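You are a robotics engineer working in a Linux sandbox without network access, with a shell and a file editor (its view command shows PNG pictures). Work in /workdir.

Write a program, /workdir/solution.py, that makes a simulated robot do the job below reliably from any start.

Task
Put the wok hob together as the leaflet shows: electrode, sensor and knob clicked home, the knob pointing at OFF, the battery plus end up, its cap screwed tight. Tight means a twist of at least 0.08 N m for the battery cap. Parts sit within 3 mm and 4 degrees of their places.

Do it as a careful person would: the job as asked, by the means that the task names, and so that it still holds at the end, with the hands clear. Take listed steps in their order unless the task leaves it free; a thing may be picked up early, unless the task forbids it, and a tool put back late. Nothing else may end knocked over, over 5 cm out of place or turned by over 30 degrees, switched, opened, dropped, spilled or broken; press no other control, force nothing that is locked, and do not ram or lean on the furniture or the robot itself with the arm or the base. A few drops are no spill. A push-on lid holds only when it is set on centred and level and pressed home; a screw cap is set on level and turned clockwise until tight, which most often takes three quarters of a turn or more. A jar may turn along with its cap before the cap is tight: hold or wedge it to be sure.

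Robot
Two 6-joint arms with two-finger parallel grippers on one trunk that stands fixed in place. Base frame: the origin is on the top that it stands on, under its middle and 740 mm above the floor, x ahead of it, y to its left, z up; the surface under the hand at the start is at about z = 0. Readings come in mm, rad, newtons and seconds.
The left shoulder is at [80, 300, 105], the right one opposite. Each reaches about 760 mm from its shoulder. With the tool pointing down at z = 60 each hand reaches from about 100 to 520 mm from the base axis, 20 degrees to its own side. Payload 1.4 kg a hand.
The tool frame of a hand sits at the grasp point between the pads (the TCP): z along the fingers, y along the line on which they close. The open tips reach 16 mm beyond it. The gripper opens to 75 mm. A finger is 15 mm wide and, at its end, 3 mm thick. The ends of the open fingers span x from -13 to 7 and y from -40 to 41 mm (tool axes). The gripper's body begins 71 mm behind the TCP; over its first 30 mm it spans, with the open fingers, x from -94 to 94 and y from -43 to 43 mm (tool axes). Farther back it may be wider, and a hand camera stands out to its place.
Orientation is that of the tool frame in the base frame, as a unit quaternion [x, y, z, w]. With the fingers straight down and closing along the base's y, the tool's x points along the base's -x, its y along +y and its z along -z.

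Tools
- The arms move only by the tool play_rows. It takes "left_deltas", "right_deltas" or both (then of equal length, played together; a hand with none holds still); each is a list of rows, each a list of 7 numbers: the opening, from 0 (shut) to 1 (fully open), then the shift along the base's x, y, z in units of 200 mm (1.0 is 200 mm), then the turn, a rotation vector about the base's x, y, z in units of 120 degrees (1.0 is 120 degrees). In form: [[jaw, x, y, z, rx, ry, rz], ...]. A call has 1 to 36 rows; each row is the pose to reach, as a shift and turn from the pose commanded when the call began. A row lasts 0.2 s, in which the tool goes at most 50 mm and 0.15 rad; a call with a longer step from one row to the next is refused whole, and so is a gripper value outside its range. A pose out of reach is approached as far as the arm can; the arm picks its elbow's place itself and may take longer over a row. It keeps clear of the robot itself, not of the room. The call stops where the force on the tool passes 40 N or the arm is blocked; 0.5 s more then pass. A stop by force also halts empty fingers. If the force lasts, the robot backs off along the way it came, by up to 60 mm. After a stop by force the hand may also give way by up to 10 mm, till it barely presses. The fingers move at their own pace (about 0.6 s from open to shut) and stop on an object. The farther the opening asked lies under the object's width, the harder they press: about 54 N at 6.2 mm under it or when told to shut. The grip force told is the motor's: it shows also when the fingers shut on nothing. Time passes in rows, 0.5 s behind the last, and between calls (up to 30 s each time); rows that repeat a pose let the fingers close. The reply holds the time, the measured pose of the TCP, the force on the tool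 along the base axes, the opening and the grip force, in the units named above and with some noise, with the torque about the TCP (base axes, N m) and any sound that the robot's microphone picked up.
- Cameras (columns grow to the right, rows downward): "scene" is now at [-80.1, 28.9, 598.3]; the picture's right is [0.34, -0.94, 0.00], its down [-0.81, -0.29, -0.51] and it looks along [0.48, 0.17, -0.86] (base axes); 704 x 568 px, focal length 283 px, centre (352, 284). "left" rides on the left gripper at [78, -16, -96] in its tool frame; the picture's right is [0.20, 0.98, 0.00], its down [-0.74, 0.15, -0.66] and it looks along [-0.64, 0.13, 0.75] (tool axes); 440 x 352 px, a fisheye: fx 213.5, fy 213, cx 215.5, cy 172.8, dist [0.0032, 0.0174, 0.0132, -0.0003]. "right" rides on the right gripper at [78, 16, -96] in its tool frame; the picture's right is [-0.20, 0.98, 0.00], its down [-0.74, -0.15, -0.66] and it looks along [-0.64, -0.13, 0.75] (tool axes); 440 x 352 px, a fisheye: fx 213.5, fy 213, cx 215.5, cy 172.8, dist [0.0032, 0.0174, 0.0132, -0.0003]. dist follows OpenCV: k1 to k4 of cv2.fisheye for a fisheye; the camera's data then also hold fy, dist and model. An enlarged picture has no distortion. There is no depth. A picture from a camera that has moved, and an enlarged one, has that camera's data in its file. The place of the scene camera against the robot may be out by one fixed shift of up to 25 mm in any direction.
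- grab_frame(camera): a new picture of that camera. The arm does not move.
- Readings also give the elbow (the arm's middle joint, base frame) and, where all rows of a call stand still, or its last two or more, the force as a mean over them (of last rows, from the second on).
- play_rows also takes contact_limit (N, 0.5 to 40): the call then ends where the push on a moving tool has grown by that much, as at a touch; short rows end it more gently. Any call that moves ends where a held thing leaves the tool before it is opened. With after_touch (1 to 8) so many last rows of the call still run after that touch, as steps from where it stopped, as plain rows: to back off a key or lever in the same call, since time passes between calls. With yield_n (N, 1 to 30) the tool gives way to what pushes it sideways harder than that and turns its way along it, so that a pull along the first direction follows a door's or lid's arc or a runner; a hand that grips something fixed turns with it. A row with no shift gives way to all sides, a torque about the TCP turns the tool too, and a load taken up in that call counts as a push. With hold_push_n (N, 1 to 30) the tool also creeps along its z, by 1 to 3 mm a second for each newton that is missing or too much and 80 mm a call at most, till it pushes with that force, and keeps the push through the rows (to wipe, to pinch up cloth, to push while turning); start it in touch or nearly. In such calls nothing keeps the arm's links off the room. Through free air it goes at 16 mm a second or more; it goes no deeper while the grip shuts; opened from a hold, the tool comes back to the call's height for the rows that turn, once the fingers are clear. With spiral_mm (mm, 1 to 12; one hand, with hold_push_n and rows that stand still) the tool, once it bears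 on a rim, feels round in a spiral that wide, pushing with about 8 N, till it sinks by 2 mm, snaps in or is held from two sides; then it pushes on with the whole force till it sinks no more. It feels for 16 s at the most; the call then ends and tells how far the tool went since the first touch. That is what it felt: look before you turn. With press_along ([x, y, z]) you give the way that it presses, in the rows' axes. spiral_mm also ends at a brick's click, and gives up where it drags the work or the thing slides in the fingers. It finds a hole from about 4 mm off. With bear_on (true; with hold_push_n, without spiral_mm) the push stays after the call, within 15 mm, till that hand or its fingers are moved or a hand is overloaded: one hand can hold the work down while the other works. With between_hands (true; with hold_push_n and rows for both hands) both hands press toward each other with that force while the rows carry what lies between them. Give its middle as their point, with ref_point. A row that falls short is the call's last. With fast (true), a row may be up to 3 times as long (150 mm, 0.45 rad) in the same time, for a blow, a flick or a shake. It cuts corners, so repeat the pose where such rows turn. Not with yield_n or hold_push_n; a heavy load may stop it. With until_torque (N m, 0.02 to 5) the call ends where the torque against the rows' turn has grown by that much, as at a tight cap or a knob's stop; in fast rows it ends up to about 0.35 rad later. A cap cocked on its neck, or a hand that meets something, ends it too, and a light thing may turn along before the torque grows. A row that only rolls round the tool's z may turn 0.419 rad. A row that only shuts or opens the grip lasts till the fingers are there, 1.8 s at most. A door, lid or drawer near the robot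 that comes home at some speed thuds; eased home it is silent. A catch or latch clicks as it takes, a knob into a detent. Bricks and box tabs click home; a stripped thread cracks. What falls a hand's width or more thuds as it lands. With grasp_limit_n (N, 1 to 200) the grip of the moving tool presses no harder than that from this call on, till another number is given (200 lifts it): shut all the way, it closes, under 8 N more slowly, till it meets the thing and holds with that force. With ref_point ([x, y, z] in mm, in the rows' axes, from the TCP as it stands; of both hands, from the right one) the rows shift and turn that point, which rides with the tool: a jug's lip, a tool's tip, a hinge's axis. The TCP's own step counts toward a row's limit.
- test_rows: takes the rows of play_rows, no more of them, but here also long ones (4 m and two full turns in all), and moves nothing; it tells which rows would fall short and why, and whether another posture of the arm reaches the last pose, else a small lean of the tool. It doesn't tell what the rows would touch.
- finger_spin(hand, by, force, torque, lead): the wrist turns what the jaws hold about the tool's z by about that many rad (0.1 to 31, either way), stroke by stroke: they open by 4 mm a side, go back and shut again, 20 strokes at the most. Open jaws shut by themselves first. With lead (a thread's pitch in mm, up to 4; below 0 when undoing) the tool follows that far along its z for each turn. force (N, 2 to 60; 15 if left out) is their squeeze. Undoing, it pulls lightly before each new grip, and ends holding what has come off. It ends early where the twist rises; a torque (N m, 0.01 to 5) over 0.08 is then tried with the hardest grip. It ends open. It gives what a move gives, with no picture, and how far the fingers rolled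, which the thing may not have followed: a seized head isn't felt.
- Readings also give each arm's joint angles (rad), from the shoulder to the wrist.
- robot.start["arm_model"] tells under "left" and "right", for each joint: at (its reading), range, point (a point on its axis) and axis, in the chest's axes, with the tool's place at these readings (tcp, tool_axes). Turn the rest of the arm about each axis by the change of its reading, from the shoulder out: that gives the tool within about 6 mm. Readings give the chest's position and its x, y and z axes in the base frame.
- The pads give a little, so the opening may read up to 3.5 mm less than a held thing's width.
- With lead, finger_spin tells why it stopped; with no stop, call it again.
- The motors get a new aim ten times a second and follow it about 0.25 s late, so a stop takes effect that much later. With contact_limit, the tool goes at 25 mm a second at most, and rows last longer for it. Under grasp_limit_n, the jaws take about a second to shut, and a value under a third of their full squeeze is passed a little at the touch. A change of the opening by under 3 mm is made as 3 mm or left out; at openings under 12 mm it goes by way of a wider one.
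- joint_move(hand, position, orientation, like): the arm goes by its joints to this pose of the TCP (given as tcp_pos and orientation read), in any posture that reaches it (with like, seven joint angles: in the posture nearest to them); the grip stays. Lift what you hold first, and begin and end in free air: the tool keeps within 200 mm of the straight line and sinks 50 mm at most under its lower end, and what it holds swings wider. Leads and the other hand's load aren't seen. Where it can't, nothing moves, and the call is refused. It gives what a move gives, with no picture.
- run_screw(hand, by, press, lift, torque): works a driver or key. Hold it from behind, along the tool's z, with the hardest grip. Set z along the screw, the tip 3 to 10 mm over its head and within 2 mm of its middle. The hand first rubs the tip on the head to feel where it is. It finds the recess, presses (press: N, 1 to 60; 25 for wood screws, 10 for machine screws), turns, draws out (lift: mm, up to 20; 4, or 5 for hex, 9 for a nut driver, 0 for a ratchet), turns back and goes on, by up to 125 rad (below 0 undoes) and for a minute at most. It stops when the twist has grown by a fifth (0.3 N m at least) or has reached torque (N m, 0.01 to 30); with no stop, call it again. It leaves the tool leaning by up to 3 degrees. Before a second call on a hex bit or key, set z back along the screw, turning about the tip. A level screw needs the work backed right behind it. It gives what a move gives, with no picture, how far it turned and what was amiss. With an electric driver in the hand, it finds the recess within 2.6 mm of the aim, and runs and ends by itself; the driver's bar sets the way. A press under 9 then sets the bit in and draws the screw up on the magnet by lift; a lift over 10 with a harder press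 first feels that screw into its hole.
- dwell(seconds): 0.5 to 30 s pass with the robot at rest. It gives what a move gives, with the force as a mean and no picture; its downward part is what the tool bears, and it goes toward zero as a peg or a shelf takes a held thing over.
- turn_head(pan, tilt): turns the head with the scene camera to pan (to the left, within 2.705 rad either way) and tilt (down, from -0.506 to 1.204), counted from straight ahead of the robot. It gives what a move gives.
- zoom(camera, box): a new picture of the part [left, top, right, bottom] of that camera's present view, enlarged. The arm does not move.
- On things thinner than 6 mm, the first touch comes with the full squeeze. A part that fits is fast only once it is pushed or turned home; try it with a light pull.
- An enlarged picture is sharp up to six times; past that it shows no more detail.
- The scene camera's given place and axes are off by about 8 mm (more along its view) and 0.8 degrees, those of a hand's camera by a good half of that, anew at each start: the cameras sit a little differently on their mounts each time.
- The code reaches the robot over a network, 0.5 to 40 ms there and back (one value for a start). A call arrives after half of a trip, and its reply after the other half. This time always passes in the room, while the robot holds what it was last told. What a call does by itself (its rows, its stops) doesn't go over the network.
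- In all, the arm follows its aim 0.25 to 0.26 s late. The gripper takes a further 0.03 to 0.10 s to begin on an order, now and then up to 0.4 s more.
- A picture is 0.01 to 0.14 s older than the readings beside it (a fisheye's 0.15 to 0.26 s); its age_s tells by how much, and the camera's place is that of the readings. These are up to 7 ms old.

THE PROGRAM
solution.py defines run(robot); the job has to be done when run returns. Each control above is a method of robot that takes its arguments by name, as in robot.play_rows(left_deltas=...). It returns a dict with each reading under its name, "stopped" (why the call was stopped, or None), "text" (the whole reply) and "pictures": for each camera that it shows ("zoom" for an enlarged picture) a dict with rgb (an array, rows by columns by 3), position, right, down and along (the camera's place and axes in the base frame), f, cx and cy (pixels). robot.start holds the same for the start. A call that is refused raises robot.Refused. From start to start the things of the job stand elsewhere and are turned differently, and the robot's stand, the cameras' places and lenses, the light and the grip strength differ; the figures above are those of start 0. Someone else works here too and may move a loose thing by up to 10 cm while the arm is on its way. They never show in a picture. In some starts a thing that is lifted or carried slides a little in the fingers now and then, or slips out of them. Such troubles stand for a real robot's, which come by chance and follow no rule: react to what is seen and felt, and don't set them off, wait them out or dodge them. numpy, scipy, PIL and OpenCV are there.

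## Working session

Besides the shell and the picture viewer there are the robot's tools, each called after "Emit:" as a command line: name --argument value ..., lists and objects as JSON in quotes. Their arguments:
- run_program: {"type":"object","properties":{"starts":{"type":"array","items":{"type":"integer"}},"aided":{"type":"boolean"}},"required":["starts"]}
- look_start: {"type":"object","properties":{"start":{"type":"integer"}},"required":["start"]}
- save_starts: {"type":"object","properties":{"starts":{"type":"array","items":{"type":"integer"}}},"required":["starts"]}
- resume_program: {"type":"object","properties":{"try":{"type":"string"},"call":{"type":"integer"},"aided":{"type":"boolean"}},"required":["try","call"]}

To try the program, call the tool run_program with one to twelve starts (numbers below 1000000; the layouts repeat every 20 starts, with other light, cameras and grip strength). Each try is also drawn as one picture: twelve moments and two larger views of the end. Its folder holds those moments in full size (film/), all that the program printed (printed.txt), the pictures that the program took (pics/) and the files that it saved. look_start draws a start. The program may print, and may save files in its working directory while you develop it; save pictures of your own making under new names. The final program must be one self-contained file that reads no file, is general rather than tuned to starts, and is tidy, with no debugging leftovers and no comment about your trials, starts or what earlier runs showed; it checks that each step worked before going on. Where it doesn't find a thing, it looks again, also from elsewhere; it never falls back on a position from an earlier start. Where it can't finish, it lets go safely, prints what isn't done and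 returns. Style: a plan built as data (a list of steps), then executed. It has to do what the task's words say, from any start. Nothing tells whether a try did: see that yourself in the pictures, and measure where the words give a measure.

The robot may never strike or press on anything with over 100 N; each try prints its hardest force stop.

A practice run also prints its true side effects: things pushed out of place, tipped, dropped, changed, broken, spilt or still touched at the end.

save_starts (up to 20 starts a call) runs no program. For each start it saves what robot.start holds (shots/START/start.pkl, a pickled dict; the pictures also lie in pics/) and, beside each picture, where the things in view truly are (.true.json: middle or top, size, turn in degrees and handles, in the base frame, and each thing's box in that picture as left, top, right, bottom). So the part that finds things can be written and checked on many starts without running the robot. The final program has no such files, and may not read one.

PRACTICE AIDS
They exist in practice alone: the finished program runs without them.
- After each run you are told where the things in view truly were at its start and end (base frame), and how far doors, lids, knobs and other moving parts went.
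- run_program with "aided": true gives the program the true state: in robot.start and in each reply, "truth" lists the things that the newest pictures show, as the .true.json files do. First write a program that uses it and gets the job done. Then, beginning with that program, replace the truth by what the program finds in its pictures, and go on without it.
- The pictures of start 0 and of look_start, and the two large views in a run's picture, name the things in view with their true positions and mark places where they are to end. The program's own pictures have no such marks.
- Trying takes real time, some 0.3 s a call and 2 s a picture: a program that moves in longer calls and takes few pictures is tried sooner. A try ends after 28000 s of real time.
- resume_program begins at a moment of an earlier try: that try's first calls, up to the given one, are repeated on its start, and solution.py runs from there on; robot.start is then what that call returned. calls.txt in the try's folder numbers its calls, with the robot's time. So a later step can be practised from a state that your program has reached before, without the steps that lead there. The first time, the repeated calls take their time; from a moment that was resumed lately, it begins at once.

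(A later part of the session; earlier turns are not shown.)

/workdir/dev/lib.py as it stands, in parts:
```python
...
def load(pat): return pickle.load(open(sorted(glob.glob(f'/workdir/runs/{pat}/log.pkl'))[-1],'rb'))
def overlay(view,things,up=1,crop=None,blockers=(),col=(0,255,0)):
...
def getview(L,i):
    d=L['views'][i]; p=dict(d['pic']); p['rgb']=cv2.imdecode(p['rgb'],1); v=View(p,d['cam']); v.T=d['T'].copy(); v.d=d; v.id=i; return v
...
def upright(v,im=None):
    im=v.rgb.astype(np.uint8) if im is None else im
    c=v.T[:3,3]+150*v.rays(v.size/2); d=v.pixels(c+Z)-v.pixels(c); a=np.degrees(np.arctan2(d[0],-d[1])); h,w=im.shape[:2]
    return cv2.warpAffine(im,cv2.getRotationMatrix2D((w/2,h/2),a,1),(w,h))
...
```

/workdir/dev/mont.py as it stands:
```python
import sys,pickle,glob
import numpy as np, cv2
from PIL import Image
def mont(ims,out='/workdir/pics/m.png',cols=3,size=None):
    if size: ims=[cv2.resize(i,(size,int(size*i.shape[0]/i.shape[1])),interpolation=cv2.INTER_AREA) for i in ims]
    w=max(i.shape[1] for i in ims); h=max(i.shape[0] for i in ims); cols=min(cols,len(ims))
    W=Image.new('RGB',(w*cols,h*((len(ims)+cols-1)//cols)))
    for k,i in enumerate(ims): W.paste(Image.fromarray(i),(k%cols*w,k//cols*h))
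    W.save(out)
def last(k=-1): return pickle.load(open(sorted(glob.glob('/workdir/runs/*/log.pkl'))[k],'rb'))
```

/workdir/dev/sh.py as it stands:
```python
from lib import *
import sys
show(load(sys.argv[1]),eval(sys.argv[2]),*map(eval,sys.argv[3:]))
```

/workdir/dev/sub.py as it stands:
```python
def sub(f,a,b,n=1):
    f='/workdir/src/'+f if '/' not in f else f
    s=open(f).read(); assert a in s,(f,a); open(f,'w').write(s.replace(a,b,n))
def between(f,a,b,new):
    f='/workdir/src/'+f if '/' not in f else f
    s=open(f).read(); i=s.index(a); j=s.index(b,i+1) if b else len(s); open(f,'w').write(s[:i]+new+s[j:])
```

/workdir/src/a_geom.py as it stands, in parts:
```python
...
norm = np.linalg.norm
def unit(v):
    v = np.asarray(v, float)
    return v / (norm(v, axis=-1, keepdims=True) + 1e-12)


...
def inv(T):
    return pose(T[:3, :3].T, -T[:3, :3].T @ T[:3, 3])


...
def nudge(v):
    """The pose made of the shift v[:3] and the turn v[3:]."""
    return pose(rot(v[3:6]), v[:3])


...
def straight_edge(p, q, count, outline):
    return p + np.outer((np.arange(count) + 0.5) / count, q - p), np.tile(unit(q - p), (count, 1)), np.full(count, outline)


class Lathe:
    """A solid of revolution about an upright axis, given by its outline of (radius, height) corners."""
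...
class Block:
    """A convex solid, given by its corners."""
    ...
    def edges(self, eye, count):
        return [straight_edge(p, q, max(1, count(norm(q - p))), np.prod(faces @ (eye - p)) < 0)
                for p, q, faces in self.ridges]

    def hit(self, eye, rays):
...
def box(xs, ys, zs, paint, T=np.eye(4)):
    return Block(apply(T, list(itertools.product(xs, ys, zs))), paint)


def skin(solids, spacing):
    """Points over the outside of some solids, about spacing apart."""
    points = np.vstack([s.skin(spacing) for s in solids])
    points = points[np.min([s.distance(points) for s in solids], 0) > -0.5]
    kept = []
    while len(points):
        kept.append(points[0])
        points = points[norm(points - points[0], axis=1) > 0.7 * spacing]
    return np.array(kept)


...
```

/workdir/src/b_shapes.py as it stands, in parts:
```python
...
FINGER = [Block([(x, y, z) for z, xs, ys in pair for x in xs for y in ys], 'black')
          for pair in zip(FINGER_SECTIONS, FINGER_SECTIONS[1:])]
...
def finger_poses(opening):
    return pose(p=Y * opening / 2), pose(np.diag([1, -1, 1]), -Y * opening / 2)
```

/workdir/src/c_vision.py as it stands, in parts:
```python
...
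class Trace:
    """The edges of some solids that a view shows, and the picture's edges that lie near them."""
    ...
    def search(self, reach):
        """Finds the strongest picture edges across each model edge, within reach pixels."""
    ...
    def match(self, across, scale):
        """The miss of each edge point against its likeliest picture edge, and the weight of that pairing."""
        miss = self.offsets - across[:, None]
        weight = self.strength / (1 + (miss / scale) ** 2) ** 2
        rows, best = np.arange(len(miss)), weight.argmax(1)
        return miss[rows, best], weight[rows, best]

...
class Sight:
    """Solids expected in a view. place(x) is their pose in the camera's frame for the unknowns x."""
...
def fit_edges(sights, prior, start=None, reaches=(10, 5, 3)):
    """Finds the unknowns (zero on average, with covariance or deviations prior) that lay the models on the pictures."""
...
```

```bash
cd /workdir; cat runs/015_start10/notes.txt | cut -c1-150 | sed 's/array//; s/^\[[^]]*\]//'
```

```text
 cap (([-100.,   75.,   89.]), -16.0, 0, [76.0, 101.0]) felt [0.03 0.82 4.55] [0.7  0.25 1.65 1.27 1.54 0.15] 28.70
  s 0 [ 0.24 -0.7  -0.13] [ 0.09  0.16 -1.  ] z 76.68 [0.02, -0.24, 0.05] [-1.1, 1.7, 1.1] -7.79
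  s 1 [ 0.5  -0.61  0.08] [-0.36 -0.11 -1.11] z 76.60 [0.06, -0.19, 0.06] [0.6, -1.0, 1.8] -25.10
  s 2 [ 0.96 -0.56 -0.04] [-0.31 -0.01 -0.99] z 76.64 [0.07, -0.04, 0.08] [1.6, -1.1, 3.4] -42.92
 cap (([-100.,   75.,   89.]), -75.0, 0, [76.0, 101.0]) felt [-0.96  0.56  4.64] [ 0.83  0.21  1.69  1.27  1.55 -0.75] 28.70
  s 3 [ 1.16 -0.51  0.21] [-0.17 -0.16 -0.98] z 76.43 [0.16, 0.06, 0.09] [0.5, -2.1, 3.4] -61.32
  s 4 [ 1.73 -0.72 -0.09] [-0.17 -0.36 -0.86] z 76.52 [-0.01, 0.06, 0.05] [0.3, -0.1, 1.6] -80.50
  s 5 [ 1.73 -1.4   0.21] [-0.32 -0.48 -0.55] z 76.31 [0.01, 0.03, 0.05] [1.1, -0.9, 2.0] -100.87
 cap (([-100.,   75.,   88.]), -136.0, 0, [76.0, 101.0]) felt [-1.73  1.4   4.31] [ 0.87  0.05  1.87  1.25  1.54 -1.76] 28.70
  s 0 [ 1.25 -0.9  -0.78] [0.   0.12 0.43] z 77.24 [0.0, 0.0, -0.03] [-1.2, 2.0, -0.9] -71.50
  s 1 [ 1.07 -0.36 -0.97] [0.17 0.13 0.36] z 77.43 [0.01, -0.04, -0.05] [-3.4, 2.6, -1.6] -43.73
  s 2 [ 0.98 -0.55 -0.76] [0.03 0.09 0.26] z 77.22 [0.01, -0.01, -0.04] [0.6, 0.4, -0.8] -17.04
  s 3 [-0.03  0.54 -0.8 ] [0.04 0.09 0.45] z 77.26 [0.05, 0.01, 0.0] [2.4, -3.7, 1.2] 8.98
  s 4 [ 0.15  0.49 -0.46] [-0.25 -0.04  0.15] z 76.92 [-0.02, 0.03, -0.06] [1.1, -0.5, -0.4] 35.80
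  s 5 [-0.    1.22  0.03] [-0.23 -0.15  0.45] z 76.43 [0.03, 0.01, 0.0] [1.9, -1.1, 1.3] 63.00
  s 6 [-0.47  0.79 -1.24] [0.09 0.01 0.19] z 77.70 [0.03, 0.02, -0.03] [1.3, -1.3, 0.2] 92.19
 settle 2 [ 0.09  0.34 -0.07] [ 0.04 -0.13  0.17]
 cap (([-100.,   75.,   88.]), -137.0, 0, [76.0, 101.0]) felt [-1.58  0.61  4.53] [0.58 0.07 1.85 1.25 1.54 1.61] 28.60
  s 0 [ 2.54 -0.62  0.19] [-0.21 -0.49 -0.88] z 76.33 [0.15, 0.02, 0.1] [-2.1, -0.1, 1.0] 73.59
  s 1 [ 2.83 -1.13  0.25] [-0.26 -0.37 -1.25] z 76.08 [0.25, -0.04, 0.02] [0.0, -1.4, 1.4] 55.13
  s 2 [ 2.94 -1.95  0.1 ] [-0.5  -0.41 -1.  ] z 75.99 [-0.02, -0.15, 0.08] [-2.0, 1.2, -0.2] 36.73
 cap (([-100.,   75.,   88.]), 164.0, 0, [75.0, 100.0]) felt [-2.94  1.95  3.99] [0.64 0.21 1.69 1.27 1.55 0.64] 28.60
  s 3 [ 3.24 -2.22 -0.18] [-0.68 -0.48 -0.92] z 76.17 [-0.1, -0.06, 0.03] [-3.5, 4.0, -0.3] 19.00
  s 4 [ 2.75 -2.82  0.3 ] [-0.69 -0.16 -0.77] z 75.87 [0.05, 0.03, 0.0] [-1.6, 1.8, 0.8] 1.39
  s 5 [ 1.85 -3.8  -0.04] [-1.06 -0.32 -1.2 ] z 75.91 [0.03, -0.25, 0.05] [-1.6, -1.0, 2.5] -15.81
 cap (([-100.,   75.,   88.]), 105.0, 0, [75.0, 100.0]) felt [-1.85  3.8   3.91] [ 0.76  0.25  1.65  1.28  1.55 -0.28] 28.60
  s 6 [ 0.97 -4.32  0.06] [-0.98 -0.3  -1.01] z 75.85 [0.0, -0.22, 0.08] [-0.5, -0.5, 4.5] -33.81
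  s 7 [ 0.53 -3.53 -0.05] [-0.81 -0.07 -1.41] z 75.90 [0.05, -0.13, 0.09] [0.8, -0.7, 3.6] -51.38
  s 8 [ 0.15 -3.17  0.16] [-0.81  0.11 -1.09] z 75.74 [-0.14, -0.08, 0.02] [-0.6, -0.5, 3.6] -70.20
 cap (([-100.,   75.,   87.]), 44.0, 0, [75.0, 100.0]) felt [-0.15  3.17  3.74] [ 0.86  0.14  1.78  1.25  1.55 -1.23] 28.60
  s 9 [-0.52 -2.4  -0.01] [-0.52  0.18 -1.24] z 75.75 [0.05, 0.16, 0.08] [2.0, -1.7, 3.7] -89.59
  s 10 [-1.4  -2.46  0.04] [-0.52  0.5  -0.71] z 75.72 [-0.01, 0.11, 0.05] [1.3, -1.3, 2.3] -110.58
  s 0 [-0.19 -1.27 -0.63] [-0.09  0.47  0.23] z 76.96 [-0.02, 0.0, -0.02] [-1.6, 1.1, -0.7] -80.26
  s 1 [ 1.07 -0.75 -0.1 ] [0.01 0.49 0.52] z 76.43 [0.01, 0.01, -0.04] [-0.6, 1.0, -1.4] -52.08
  s 2 [ 0.83 -0.35 -0.16] [-0.09  0.41  0.39] z 76.49 [-0.07, -0.01, -0.05] [-1.9, 0.8, -0.5] -25.09
  s 3 [ 0.58 -0.57 -0.42] [-0.13  0.36  0.49] z 76.75 [0.03, -0.03, -0.03] [-0.1, -0.3, -0.4] 0.98
  s 4 [-0.33 -0.19  0.52] [-0.45  0.05  0.2 ] z 75.81 [0.03, 0.03, 0.01] [1.7, -1.1, 0.7] 27.50
  s 5 [ 0.21 -0.34  0.75] [-0.53 -0.25  0.23] z 75.58 [0.02, 0.0, -0.02] [0.6, -1.0, -0.1] 54.50
  s 6 [-0.76 -0.05  1.03] [-0.15 -0.22  0.37] z 75.29 [-0.02, 0.0, -0.04] [1.6, -1.0, 0.4] 82.68
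  s 7 [-1.34 -0.36  0.64] [-0.04 -0.03  0.07] z 75.69 [0.0, -0.01, -0.03] [1.4, 0.4, 1.8] 113.59
 settle 4 [ 0.08 -0.22 -0.  ] [ 0.02  0.07 -0.31]
 cap (([-100.,   75.,   87.]), 4.0, 0, [75.0, 100.0]) felt [-1.29  0.38  4.3 ] [0.59 0.01 1.92 1.24 1.54 1.99] 28.60
  s 0 [ 1.06 -1.25  0.45] [-0.13  0.16 -1.01] z 75.84 [0.16, 0.24, 0.03] [-0.2, 0.4, -0.3] 104.69
  s 1 [ 1.55 -0.71  0.05] [-0.18  0.24 -0.62] z 75.80 [-0.06, 0.11, 0.08] [-0.7, 0.7, 0.7] 94.21
  s 2 [ 1.57 -1.18 -0.1 ] [-0.2   0.21 -0.36] z 75.90 [-0.01, -0.04, 0.06] [-0.6, -0.1, 0.8] 83.88
 cap (([-100.,   75.,   87.]), -26.0, 0, [74.0, 99.0]) felt [-1.57  1.18  3.9 ] [0.58 0.09 1.84 1.24 1.55 1.46] 28.60
  s 3 [ 1.9  -1.15  0.01] [-0.19  0.01 -0.17] z 75.89 [-0.22, -0.32, 0.02] [-3.2, 2.1, 0.6] 73.91
  s 4 [ 2.02 -1.12  0.08] [-0.11  0.11 -0.48] z 75.81 [-0.03, -0.03, 0.06] [-1.8, 2.2, -0.3] 64.69
  s 5 [ 2.26 -1.12  0.29] [-0.23 -0.05 -0.37] z 75.52 [-0.37, -0.25, 0.05] [-2.2, 2.7, -0.4] 55.29
 cap (([-100.,   75.,   87.]), -56.0, 0, [74.0, 99.0]) felt [-2.26  1.12  3.52] [0.61 0.17 1.75 1.26 1.55 0.97] 28.60
  s 6 [ 2.43 -1.33 -0.21] [-0.18 -0.08 -0.49] z 75.73 [-0.1, -0.06, 0.04] [-1.2, 2.4, 0.6] 46.20
  s 7 [ 2.29 -1.5  -0.02] [-0.12 -0.16 -0.71] z 75.75 [-0.02, -0.04, 0.02] [-4.1, 3.8, 0.0] 37.29
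  s 8 [ 2.2  -1.59  0.18] [-0.15 -0.19 -1.08] z 75.57 [-0.06, -0.08, 0.11] [-1.1, 1.5, 0.0] 28.69
 cap (([-100.,   75.,   87.]), -85.0, 0, [74.0, 99.0]) felt [-2.2   1.59  3.57] [0.65 0.22 1.68 1.27 1.54 0.5 ] 28.60
  s 9 [ 2.34 -1.7  -0.03] [-0.22 -0.28 -0.76] z 75.60 [-0.01, -0.12, 0.07] [-1.2, 2.0, 0.5] 19.60
  s 10 [ 2.   -2.09  0.13] [-0.38 -0.19 -0.6 ] z 75.47 [-0.09, -0.02, 0.02] [-1.1, 1.1, 0.2] 10.71
  s 11 [ 1.68 -2.59 -0.03] [-0.44 -0.18 -0.84] z 75.50 [0.02, -0.05, 0.07] [0.5, -0.4, 1.0] 2.13
 cap (([-100.,   75.,   86.]), -115.0, 0, [74.0, 99.0]) felt [-1.68  2.59  3.5 ] [0.72 0.25 1.65 1.28 1.55 0.04] 28.60
  s 12 [ 1.83 -2.35  0.07] [-0.45 -0.21 -0.8 ] z 75.43 [-0.04, -0.19, 0.06] [-1.0, 1.1, 0.9] -6.57
  s 13 [ 1.58 -2.36 -0.05] [-0.61 -0.17 -0.9 ] z 75.48 [0.01, -0.24, 0.06] [1.5, -1.8, 1.1] -15.16
  s 14 [ 1.54 -2.25  0.05] [-0.55 -0.03 -1.01] z 75.43 [0.16, 0.0, 0.03] [1.6, -0.7, 2.2] -23.80
 cap (([-100.,   75.,   86.]), -145.0, 0, [74.0, 99.0]) felt [-1.54  2.25  3.43] [ 0.79  0.24  1.66  1.27  1.55 -0.42] 28.60
  s 15 [ 1.16 -2.46 -0.02] [-0.55  0.09 -0.77] z 75.45 [0.17, 0.06, 0.03] [1.3, -1.8, 2.7] -32.87
  s 16 [ 0.96 -2.53  0.12] [-0.71  0.03 -0.88] z 75.33 [-0.11, -0.23, 0.07] [-0.3, 0.9, 1.7] -41.70
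  s 17 [ 1.09 -2.5   0.01] [-0.74 -0.   -1.34] z 75.32 [-0.09, -0.28, 0.05] [1.0, -0.8, 2.4] -50.31
 cap (([-100.,   75.,   86.]), -175.0, 0, [74.0, 99.0]) felt [-1.09  2.5   3.32] [ 0.84  0.19  1.72  1.26  1.55 -0.88] 28.60
  s 18 [ 0.73 -2.4   0.06] [-0.48  0.26 -0.74] z 75.26 [0.17, 0.1, -0.01] [1.0, -1.0, 2.9] -60.08
  s 19 [ 0.68 -1.97  0.01] [-0.23  0.19 -0.77] z 75.25 [0.08, 0.05, 0.03] [1.2, -2.9, 2.3] -69.52
  s 20 [ 0.5  -2.    0.05] [-0.23  0.31 -0.85] z 75.20 [0.06, 0.08, 0.05] [2.1, -1.3, 2.3] -79.00
 cap (([-100.,   75.,   86.]), 155.0, 0, [73.0, 98.0]) felt [-0.5  2.   3.2] [ 0.87  0.11  1.82  1.24  1.55 -1.38] 28.60
  s 21 [ 0.3  -1.89  0.17] [-0.18  0.22 -0.76] z 75.03 [-0.01, 0.1, 0.06] [2.2, -0.3, 1.9] -88.98
  s 22 [ 0.2  -1.87  0.07] [-0.25  0.1  -1.13] z 74.96 [-0.23, -0.14, 0.08] [0.0, 0.7, 1.2] -98.73
  s 23 [-0.   -2.12  0.01] [-0.31  0.19 -1.26] z 74.95 [-0.03, -0.03, 0.08] [1.9, -2.7, 2.2] -108.93
 cap (([-100.,   75.,   86.]), 125.0, 0, [73.0, 98.0]) felt [0.   2.12 2.95] [ 0.87  0.03  1.9   1.24  1.55 -1.9 ] 28.60
  s 0 [ 1.51 -2.3  -1.03] [0.08 0.46 0.09] z 75.91 [0.06, -0.01, -0.06] [-0.7, 1.4, 0.0] -78.60
  s 1 [ 1.49 -1.18 -0.97] [0.01 0.49 0.28] z 75.85 [-0.01, -0.01, -0.04] [-0.6, 0.2, -0.2] -50.47
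  s 2 [ 1.85 -0.55 -1.13] [-0.12  0.33  0.43] z 76.01 [-0.04, 0.01, -0.03] [-1.6, 1.4, -1.0] -23.71
  s 3 [ 2.   -0.6  -1.15] [-0.09  0.25  0.46] z 76.03 [0.02, 0.01, -0.03] [-0.7, 1.4, -0.8] 2.42
  s 4 [ 1.25  0.08 -0.84] [-0.22 -0.09  0.3 ] z 75.72 [-0.03, 0.01, -0.05] [0.4, -0.8, 1.0] 28.80
  s 5 [ 2.21  0.74 -0.62] [-0.17 -0.09  0.42] z 75.50 [0.03, -0.01, -0.07] [0.8, -1.6, 0.1] 55.97
  s 6 [2.5  0.31 0.13] [ 0.03 -0.38  0.17] z 74.76 [-0.06, -0.05, -0.05] [0.0, 0.7, -1.9] 84.62
 settle 4 [ 0.06 -0.15 -0.13] [ 0.06  0.03 -0.12]
 cap (([-100.,   75.,   86.]), 125.0, 0, [73.0, 98.0]) felt [-1.25  1.34  2.82] [0.58 0.09 1.84 1.24 1.54 1.48] 28.60
  s 0 [ 1.35 -1.63  0.26] [-0.21 -0.11 -0.61] z 74.56 [0.01, -0.06, 0.05] [-0.9, -0.3, -0.7] 75.39
  s 1 [ 1.65 -1.64 -0.05] [-0.09 -0.2  -0.43] z 74.61 [0.01, -0.05, 0.04] [-2.4, 0.4, 0.7] 65.61
  s 2 [ 1.75 -1.44  0.09] [ 0.07 -0.35 -0.89] z 74.51 [0.21, 0.02, 0.02] [-2.2, -0.2, 0.7] 56.60
 cap (([-100.,   75.,   86.]), 96.0, 0, [73.0, 98.0]) felt [-1.75  1.44  2.51] [0.6  0.17 1.75 1.25 1.54 0.99] 28.60
  s 3 [ 1.9  -1.51  0.01] [ 0.08 -0.39 -1.12] z 74.50 [0.26, 0.06, 0.03] [-1.5, 0.3, 1.1] 47.61
  s 4 [ 2.18 -1.48  0.06] [-0.08 -0.49 -0.53] z 74.44 [-0.06, -0.03, 0.04] [-1.5, 1.0, 1.7] 38.11
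  s 5 [ 1.89 -1.72  0.08] [-0.17 -0.37 -0.71] z 74.36 [0.03, 0.06, 0.06] [-1.5, 1.1, -1.0] 29.39
 cap (([-100.,   75.,   85.]), 66.0, 0, [73.0, 98.0]) felt [-1.89  1.72  2.36] [0.65 0.23 1.68 1.27 1.54 0.51] 28.60
  s 6 [ 2.05 -2.03  0.09] [-0.31 -0.58 -0.82] z 74.28 [-0.05, -0.13, 0.08] [-3.5, 2.3, -0.5] 20.62
  s 7 [ 1.81 -2.26 -0.03] [-0.21 -0.4  -1.11] z 74.31 [0.15, -0.1, 0.05] [-1.6, 0.4, 0.7] 12.07
  s 8 [ 1.7  -2.6   0.04] [-0.29 -0.31 -0.8 ] z 74.27 [0.1, -0.09, 0.04] [-2.2, 1.3, 0.6] 3.09
 cap (([-100.,   75.,   85.]), 36.0, 0, [73.0, 98.0]) felt [-1.7   2.6   2.27] [0.71 0.25 1.65 1.27 1.54 0.05] 28.60
  s 9 [ 1.63 -2.36 -0.05] [-0.43 -0.26 -0.81] z 74.32 [-0.08, -0.05, 0.02] [-3.0, 0.6, -0.5] -5.51
  s 10 [ 1.56 -2.64  0.  ] [-0.6  -0.34 -0.88] z 74.31 [-0.05, -0.1, 0.03] [-1.2, 1.3, 0.1] -14.18
  s 11 [ 1.1  -2.74  0.05] [-0.58 -0.26 -1.35] z 74.27 [0.13, -0.22, 0.06] [0.6, -1.8, 0.9] -22.58
 cap (([-100.,   75.,   85.]), 7.0, 0, [73.0, 98.0]) felt [-1.1   2.74  2.27] [ 0.78  0.24  1.66  1.27  1.55 -0.39] 28.60
  s 12 [ 1.05 -2.5   0.03] [-0.6  -0.05 -1.32] z 74.24 [0.18, 0.05, 0.13] [1.4, -1.7, 2.6] -31.31
  s 13 [ 0.86 -2.84  0.05] [-0.59 -0.3  -1.72] z 74.19 [0.02, -0.44, 0.13] [-1.3, -0.1, 0.8] -33.80
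  s 14 [ 0.91 -2.71  0.01] [-0.53 -0.27 -1.81] z 74.18 [0.02, -0.32, 0.16] [0.6, -1.3, 1.7] -36.38
 cap (([-100.,   75.,   85.]), -9.0, 0, [72.0, 97.0]) felt [-0.91  2.71  2.18] [ 0.81  0.22  1.69  1.27  1.54 -0.63] 28.60
  s 15 [ 0.96 -2.63  0.  ] [-0.48 -0.18 -1.81] z 74.17 [-0.1, -0.38, 0.12] [-2.0, 0.5, 2.4] -39.02
  s 16 [ 0.9  -1.79  0.15] [-0.07 -0.25 -4.7 ] z 74.02 [0.04, -0.28, 0.56] [-2.5, 0.9, 0.2] -45.51
 cap (([-100.,   75.,   85.]), -16.0, 0, [72.0, 97.0]) felt [-0.9   1.79  2.02] [ 0.83  0.2   1.71  1.26  1.54 -0.79] 28.60
  s 17 [ 0.83 -1.16 -0.12] [ 0.22 -0.07 -4.69] z 74.14 [-0.03, -0.12, 0.61] [0.6, -1.5, 2.7] -48.20
 cap (([-100.,   75.,   85.]), -16.0, 0, [72.0, 97.0]) felt [-0.83  1.16  2.14] [ 0.83  0.19  1.72  1.25  1.54 -0.84] 28.60
  s 18 [ 0.94 -1.    0.07] [ 0.11 -0.14 -4.89] z 74.07 [-0.06, -0.18, 0.64] [0.6, -1.7, 3.5] -50.71
 cap (([-100.,   75.,   85.]), -16.0, 0, [72.0, 97.0]) felt [-0.94  1.    2.07] [ 0.84  0.18  1.73  1.25  1.54 -0.88] 28.60
  s 19 [ 0.78 -0.38 -0.2 ] [ 0.38  0.03 -4.9 ] z 74.27 [0.13, 0.12, 0.66] [1.2, -1.8, 3.4] -53.40
 cap (([-100.,   75.,   85.]), -16.0, 0, [72.0, 97.0]) felt [-0.78  0.38  2.27] [ 0.84  0.17  1.74  1.24  1.54 -0.93] 28.70
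  s 20 [ 0.91 -0.7   0.01] [ 0.54 -0.08 -4.87] z 74.26 [0.07, 0.06, 0.65] [1.6, -2.4, 2.3] -56.32
 cap (([-100.,   75.,   85.]), -16.0, 0, [72.0, 97.0]) felt [-0.91  0.7   2.26] [ 0.84  0.17  1.75  1.24  1.53 -0.98] 28.80
  s 21 [ 1.12 -0.5   0.05] [ 0.44 -0.27 -4.45] z 74.21 [-0.15, -0.3, 0.55] [0.0, -1.3, 2.8] -59.48
 cap (([-100.,   75.,   85.]), -16.0, 0, [72.0, 97.0]) felt [-1.12  0.5   2.21] [ 0.85  0.16  1.76  1.24  1.53 -1.04] 28.90
  s 22 [ 1.04 -0.38  0.1 ] [ 0.17 -0.13 -3.4 ] z 74.11 [-0.07, 0.03, 0.43] [1.1, -0.8, 1.7] -63.08
 cap (([-100.,   75.,   85.]), -16.0, 0, [72.0, 97.0]) felt [-1.04  0.38  2.11] [ 0.86  0.15  1.77  1.24  1.54 -1.1 ] 28.80
  s 23 [ 1.19 -0.09 -0.05] [ 0.5  -0.25 -3.24] z 74.16 [-0.07, -0.12, 0.4] [1.1, -2.2, 2.3] -66.18
 cap (([-100.,   75.,   85.]), -16.0, 0, [72.0, 97.0]) felt [-1.19  0.09  2.16] [ 0.86  0.14  1.78  1.24  1.53 -1.15] 28.70
  s 24 [ 1.38  0.18 -0.1 ] [ 0.55 -0.44 -3.82] z 74.26 [-0.12, -0.25, 0.44] [-0.3, -1.3, 1.1] -68.50
 cap (([-100.,   75.,   85.]), -16.0, 0, [72.0, 97.0]) felt [-1.38 -0.18  2.26] [ 0.86  0.14  1.78  1.24  1.53 -1.2 ] 28.60
  s 25 [ 1.2   0.04 -0.09] [ 0.73 -0.31 -4.03] z 74.35 [-0.05, -0.16, 0.53] [0.5, -2.8, 2.8] -71.20
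 cap (([-100.,   75.,   85.]), -16.0, 0, [72.0, 97.0]) felt [-1.2  -0.04  2.35] [ 0.86  0.13  1.79  1.24  1.53 -1.24] 28.60
  s 26 [ 1.19 -0.34  0.14] [ 0.64 -0.35 -4.22] z 74.21 [-0.08, -0.14, 0.58] [-0.5, -0.2, 3.4] -73.92
 cap (([-100.,   75.,   85.]), -16.0, 0, [72.0, 97.0]) felt [-1.19  0.34  2.21] [ 0.86  0.12  1.8   1.24  1.53 -1.29] 28.60
  s 27 [ 1.14 -0.7   0.08] [ 0.66 -0.21 -4.  ] z 74.13 [0.09, 0.03, 0.48] [-0.1, -0.2, 1.7] -77.01
 cap (([-100.,   75.,   85.]), -16.0, 0, [72.0, 97.0]) felt [-1.14  0.7   2.13] [ 0.86  0.11  1.82  1.23  1.53 -1.34] 28.70
  s 28 [ 0.8  -1.25  0.12] [ 0.48 -0.32 -4.04] z 74.01 [-0.13, -0.13, 0.46] [1.2, -1.9, 1.6] -79.97
 cap (([-100.,   75.,   85.]), -16.0, 0, [72.0, 97.0]) felt [-0.8   1.25  2.01] [ 0.86  0.1   1.82  1.23  1.53 -1.4 ] 28.80
  s 29 [ 0.73 -1.4  -0.25] [ 0.74 -0.15 -5.94] z 74.26 [0.05, 0.08, 0.91] [0.0, -2.2, 2.0] -81.08
 cap (([-100.,   75.,   85.]), -16.0, 0, [72.0, 97.0]) felt [-0.73  1.4   2.26] [ 0.86  0.09  1.83  1.23  1.53 -1.42] 28.80
  s 0 [-0.09  0.07 -1.14] [0.19 0.56 0.38] z 75.24 [-0.06, 0.02, -0.08] [-2.9, 3.1, -1.9] -52.43
  s 1 [-0.42  0.36 -0.96] [0.22 0.52 0.4 ] z 75.06 [0.01, 0.0, -0.02] [-1.1, 0.8, -1.1] -25.60
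  s 2 [-0.79 -0.09 -1.21] [0.12 0.59 0.59] z 75.32 [-0.01, -0.02, -0.03] [-0.5, -0.5, 1.2] 0.42
  s 3 [-1.29  0.52  0.28] [-0.07  0.22  0.58] z 73.83 [-0.01, -0.01, -0.07] [0.1, -1.0, -0.3] 26.69
  s 4 [-0.67 -0.02 -0.44] [-0.19  0.2   0.09] z 74.55 [0.0, 0.02, -0.02] [2.2, -1.1, 0.5] 54.19
  s 5 [-0.68 -0.5  -0.21] [-0.25  0.13  0.57] z 74.31 [0.04, 0.01, -0.02] [1.5, -0.2, -0.1] 82.19
  s 6 [-1.97  0.04 -0.8 ] [ 0.12  0.36 -0.07] z 74.90 [0.01, 0.01, -0.05] [1.3, -0.6, 1.2] 113.37
 settle 4 [ 0.02  0.37 -0.43] [ 0.26  0.1  -0.26]
 cap (([-100.,   75.,   85.]), -16.0, 0, [72.0, 97.0]) felt [-1.2   0.29  2.36] [0.59 0.01 1.92 1.23 1.54 1.99] 28.70
 cap (([-100.,   75.,   85.]), -16.0, 0, [72.0, 97.0]) felt [-1.2   0.29  2.36] [0.59 0.01 1.92 1.23 1.54 1.99] 28.70
 wall in calls 368.43 cpu 3.06
```

```bash
cd /workdir/dev; python3 sh.py 012_start10 '[78,80,84,86,83,87]' 520 3
```

```text
(no output)
```

View /workdir/pics/m.png

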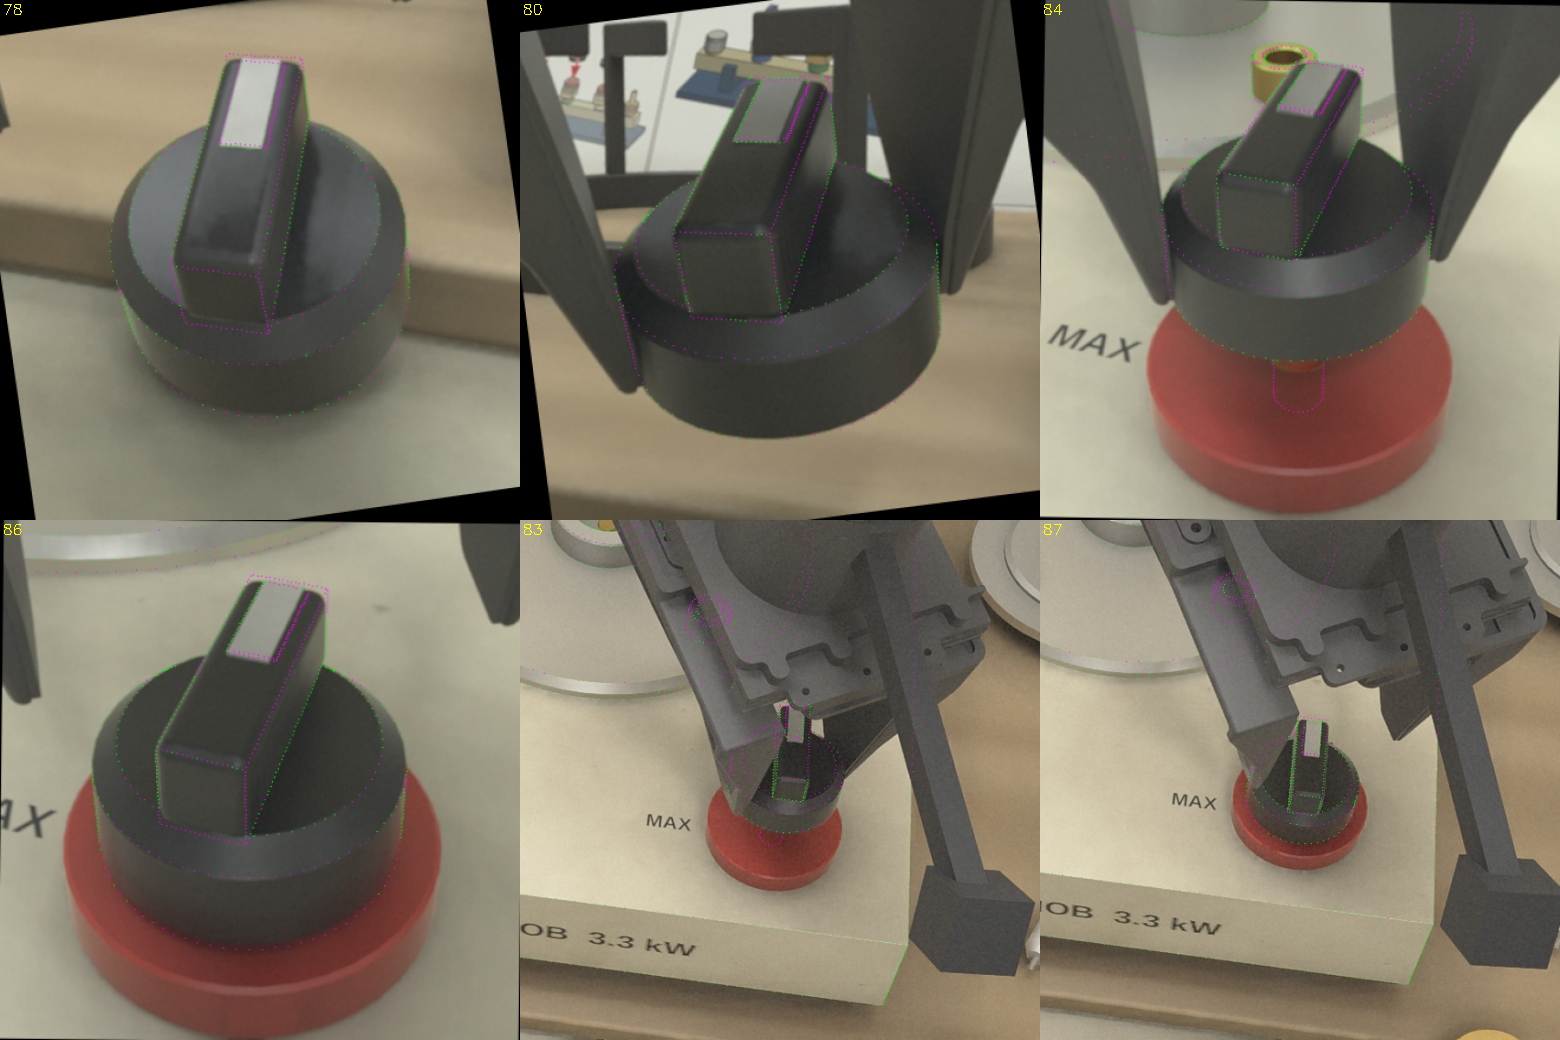

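```bash
cd /workdir/dev; cat > p1.py <<'EOF'
from sub import *
sub('a_geom.py','''        return [straight_edge(p, q, max(1, count(norm(q - p))), np.prod(faces @ (eye - p)) < 0)
                for p, q, faces in self.ridges]
''','''        ridges = [(p, q, np.prod(faces @ (eye - p)) < 0, faces[0] @ faces[1] < 0.7) for p, q, faces in self.ridges]
        return [straight_edge(p, q, max(1, count(norm(q - p))), outline)
                for p, q, outline, sharp in ridges if outline or sharp]
''')
sub('a_geom.py','''def skin(solids, spacing):''','''def rounded_box(xs, ys, zs, paint, radius):
    corners = itertools.product(*((low + radius, high - radius) for low, high in (xs, ys, zs)))
    return Block([c + radius * unit(way) for c in corners for way in itertools.product((-1, 0, 1), repeat=3)], paint)


def skin(solids, spacing):''')
EOF
python3 p1.py; cat > t14.py <<'EOF'
from lib import *
V=[]
for r in('012_start10','012_start11'):
    L=load(r)
    for i,d in enumerate(L['views']):
        if d.get('fit',('',))[0]=='knob' and d['cam']!='scene' and d['share']>.45:
            v=getview(L,i); a=d['arms'][v.camera]; v.bl=[(FINGER,inv(v.T)@a['tool']@T) for T in finger_poses(a['opening'])]; v.P=inv(d['fitT'])@d['fit'][1]; V.append(v)
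print(len(V))
def model(p): return [Lathe([(0,0),(p[0],0),(p[0],p[1]),(p[2],p[3]),(0,p[3])],'black'),rounded_box((-p[4],p[4]),(-p[5],p[5]),(8,p[6]),'black',p[7]),box((p[8],p[9]),(-p[10],p[10]),(22,p[6]+p[11]),'white')]
p=np.array([19,11.9,15.9,15,16.3,5,26.2,1.5,1,15,2.5,.4])
def score(p,fit=False):
    m=model(p); s=[];sh=[]
    for v in V:
        if fit:
            f=fit_edges([Sight(v,m,lambda x:v.P@nudge(x),lambda x:v.bl)],np.r_[2,2,2,.07,.07,.07],reaches=(10,5,3)); v.P=v.P@nudge(f.x); sh.append(f.share)
        t=Trace(v,m,v.P,v.bl,spacing=3); t.search(5); s.append(t.match(np.zeros(len(t.at)),1.5)[1].mean())
    if fit: print(np.array(sh))
    return np.mean(s)
for it in range(7):
    b=score(p,True)
    for k in range(1,len(p)):
        for d in (-.4,.4,-.15,.15) if it<4 else (-.07,.07):
            q=p.copy(); q[k]+=d; s=score(q)
            if s>b+.0005: b,p=s,q
    print(b,p)
mont([cv2.resize(upright(v,(255*(overlay(v,[(model(p),v.T@v.P)])/255)**.7).astype(np.uint8)),(480,480),interpolation=cv2.INTER_AREA) for v in V[::2][:6]],cols=3)
EOF
time python3 t14.py
```

```text
10
[0.68 0.63 0.75 0.72 0.64 0.86 0.57 0.73 0.77 0.85]
0.42410776605714817 [19.   11.75 15.9  15.   16.3   5.   26.2   1.5   0.45 15.    2.5   0.4 ]
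[0.64 0.6  0.73 0.71 0.64 0.89 0.66 0.73 0.81 0.85]
0.4451994803006981 [19.   11.75 15.9  14.85 16.3   5.   26.2   1.5   0.05 15.    2.65  0.25]
[0.7  0.72 0.8  0.83 0.63 0.86 0.68 0.72 0.72 0.84]
0.4823456607498736 [19.   11.75 15.9  14.85 16.3   5.4  26.2   1.5   0.05 15.15  2.65  0.25]
[0.83 0.77 0.79 0.83 0.81 0.83 0.76 0.75 0.73 0.78]
0.49337126005290105 [19.   11.75 15.9  14.85 16.3   5.4  26.2   1.5   0.05 15.15  2.65  0.25]
[0.83 0.77 0.79 0.82 0.81 0.83 0.76 0.75 0.73 0.77]
0.5008748292917403 [19.   11.68 15.9  14.78 16.37  5.4  26.2   1.5   0.05 15.15  2.58  0.25]
[0.83 0.76 0.79 0.8  0.8  0.86 0.77 0.78 0.78 0.86]
0.5156781073499358 [19.   11.61 15.9  14.78 16.37  5.4  26.2   1.5   0.05 15.15  2.58  0.25]
[0.85 0.76 0.78 0.75 0.79 0.87 0.77 0.8  0.81 0.86]
0.5194312667243899 [19.   11.54 15.9  14.71 16.37  5.4  26.2   1.5   0.05 15.15  2.58  0.25]
real	0m12.835s
user	0m12.841s
sys	0m0.152s
```

View /workdir/pics/m.png

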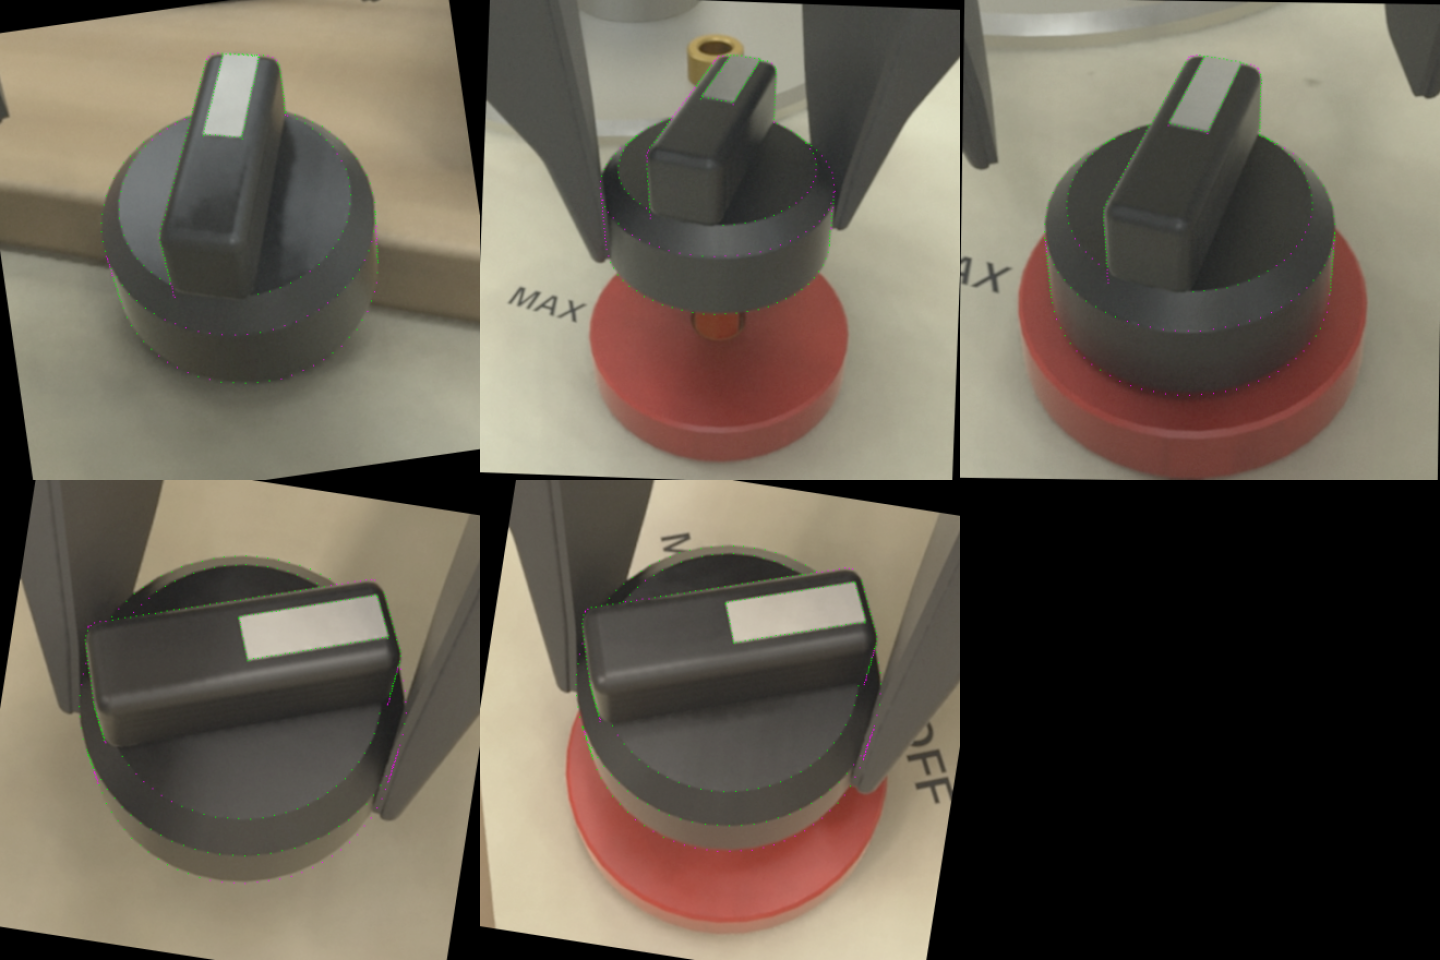

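```bash
cd /workdir/dev; sed -i 's/^p=np.array.*/p=np.array([19,11.5,15.9,14.6,16.5,5.55,26.2,2.0,0,15.15,2.55,.25])/; s/range(7)/range(12)/' t14.py; python3 t14.py | tail -2; python3 sh.py 012_start10 '[62,63,64,65,70,71,98,99]' 380 4
```

```text
[0.86 0.79 0.87 0.86 0.87 0.83 0.79 0.83 0.82 0.79]
0.5400528162553612 [19.   11.35 15.9  14.6  16.5   5.55 26.2   2.15  0.   15.15  2.62  0.25]
```

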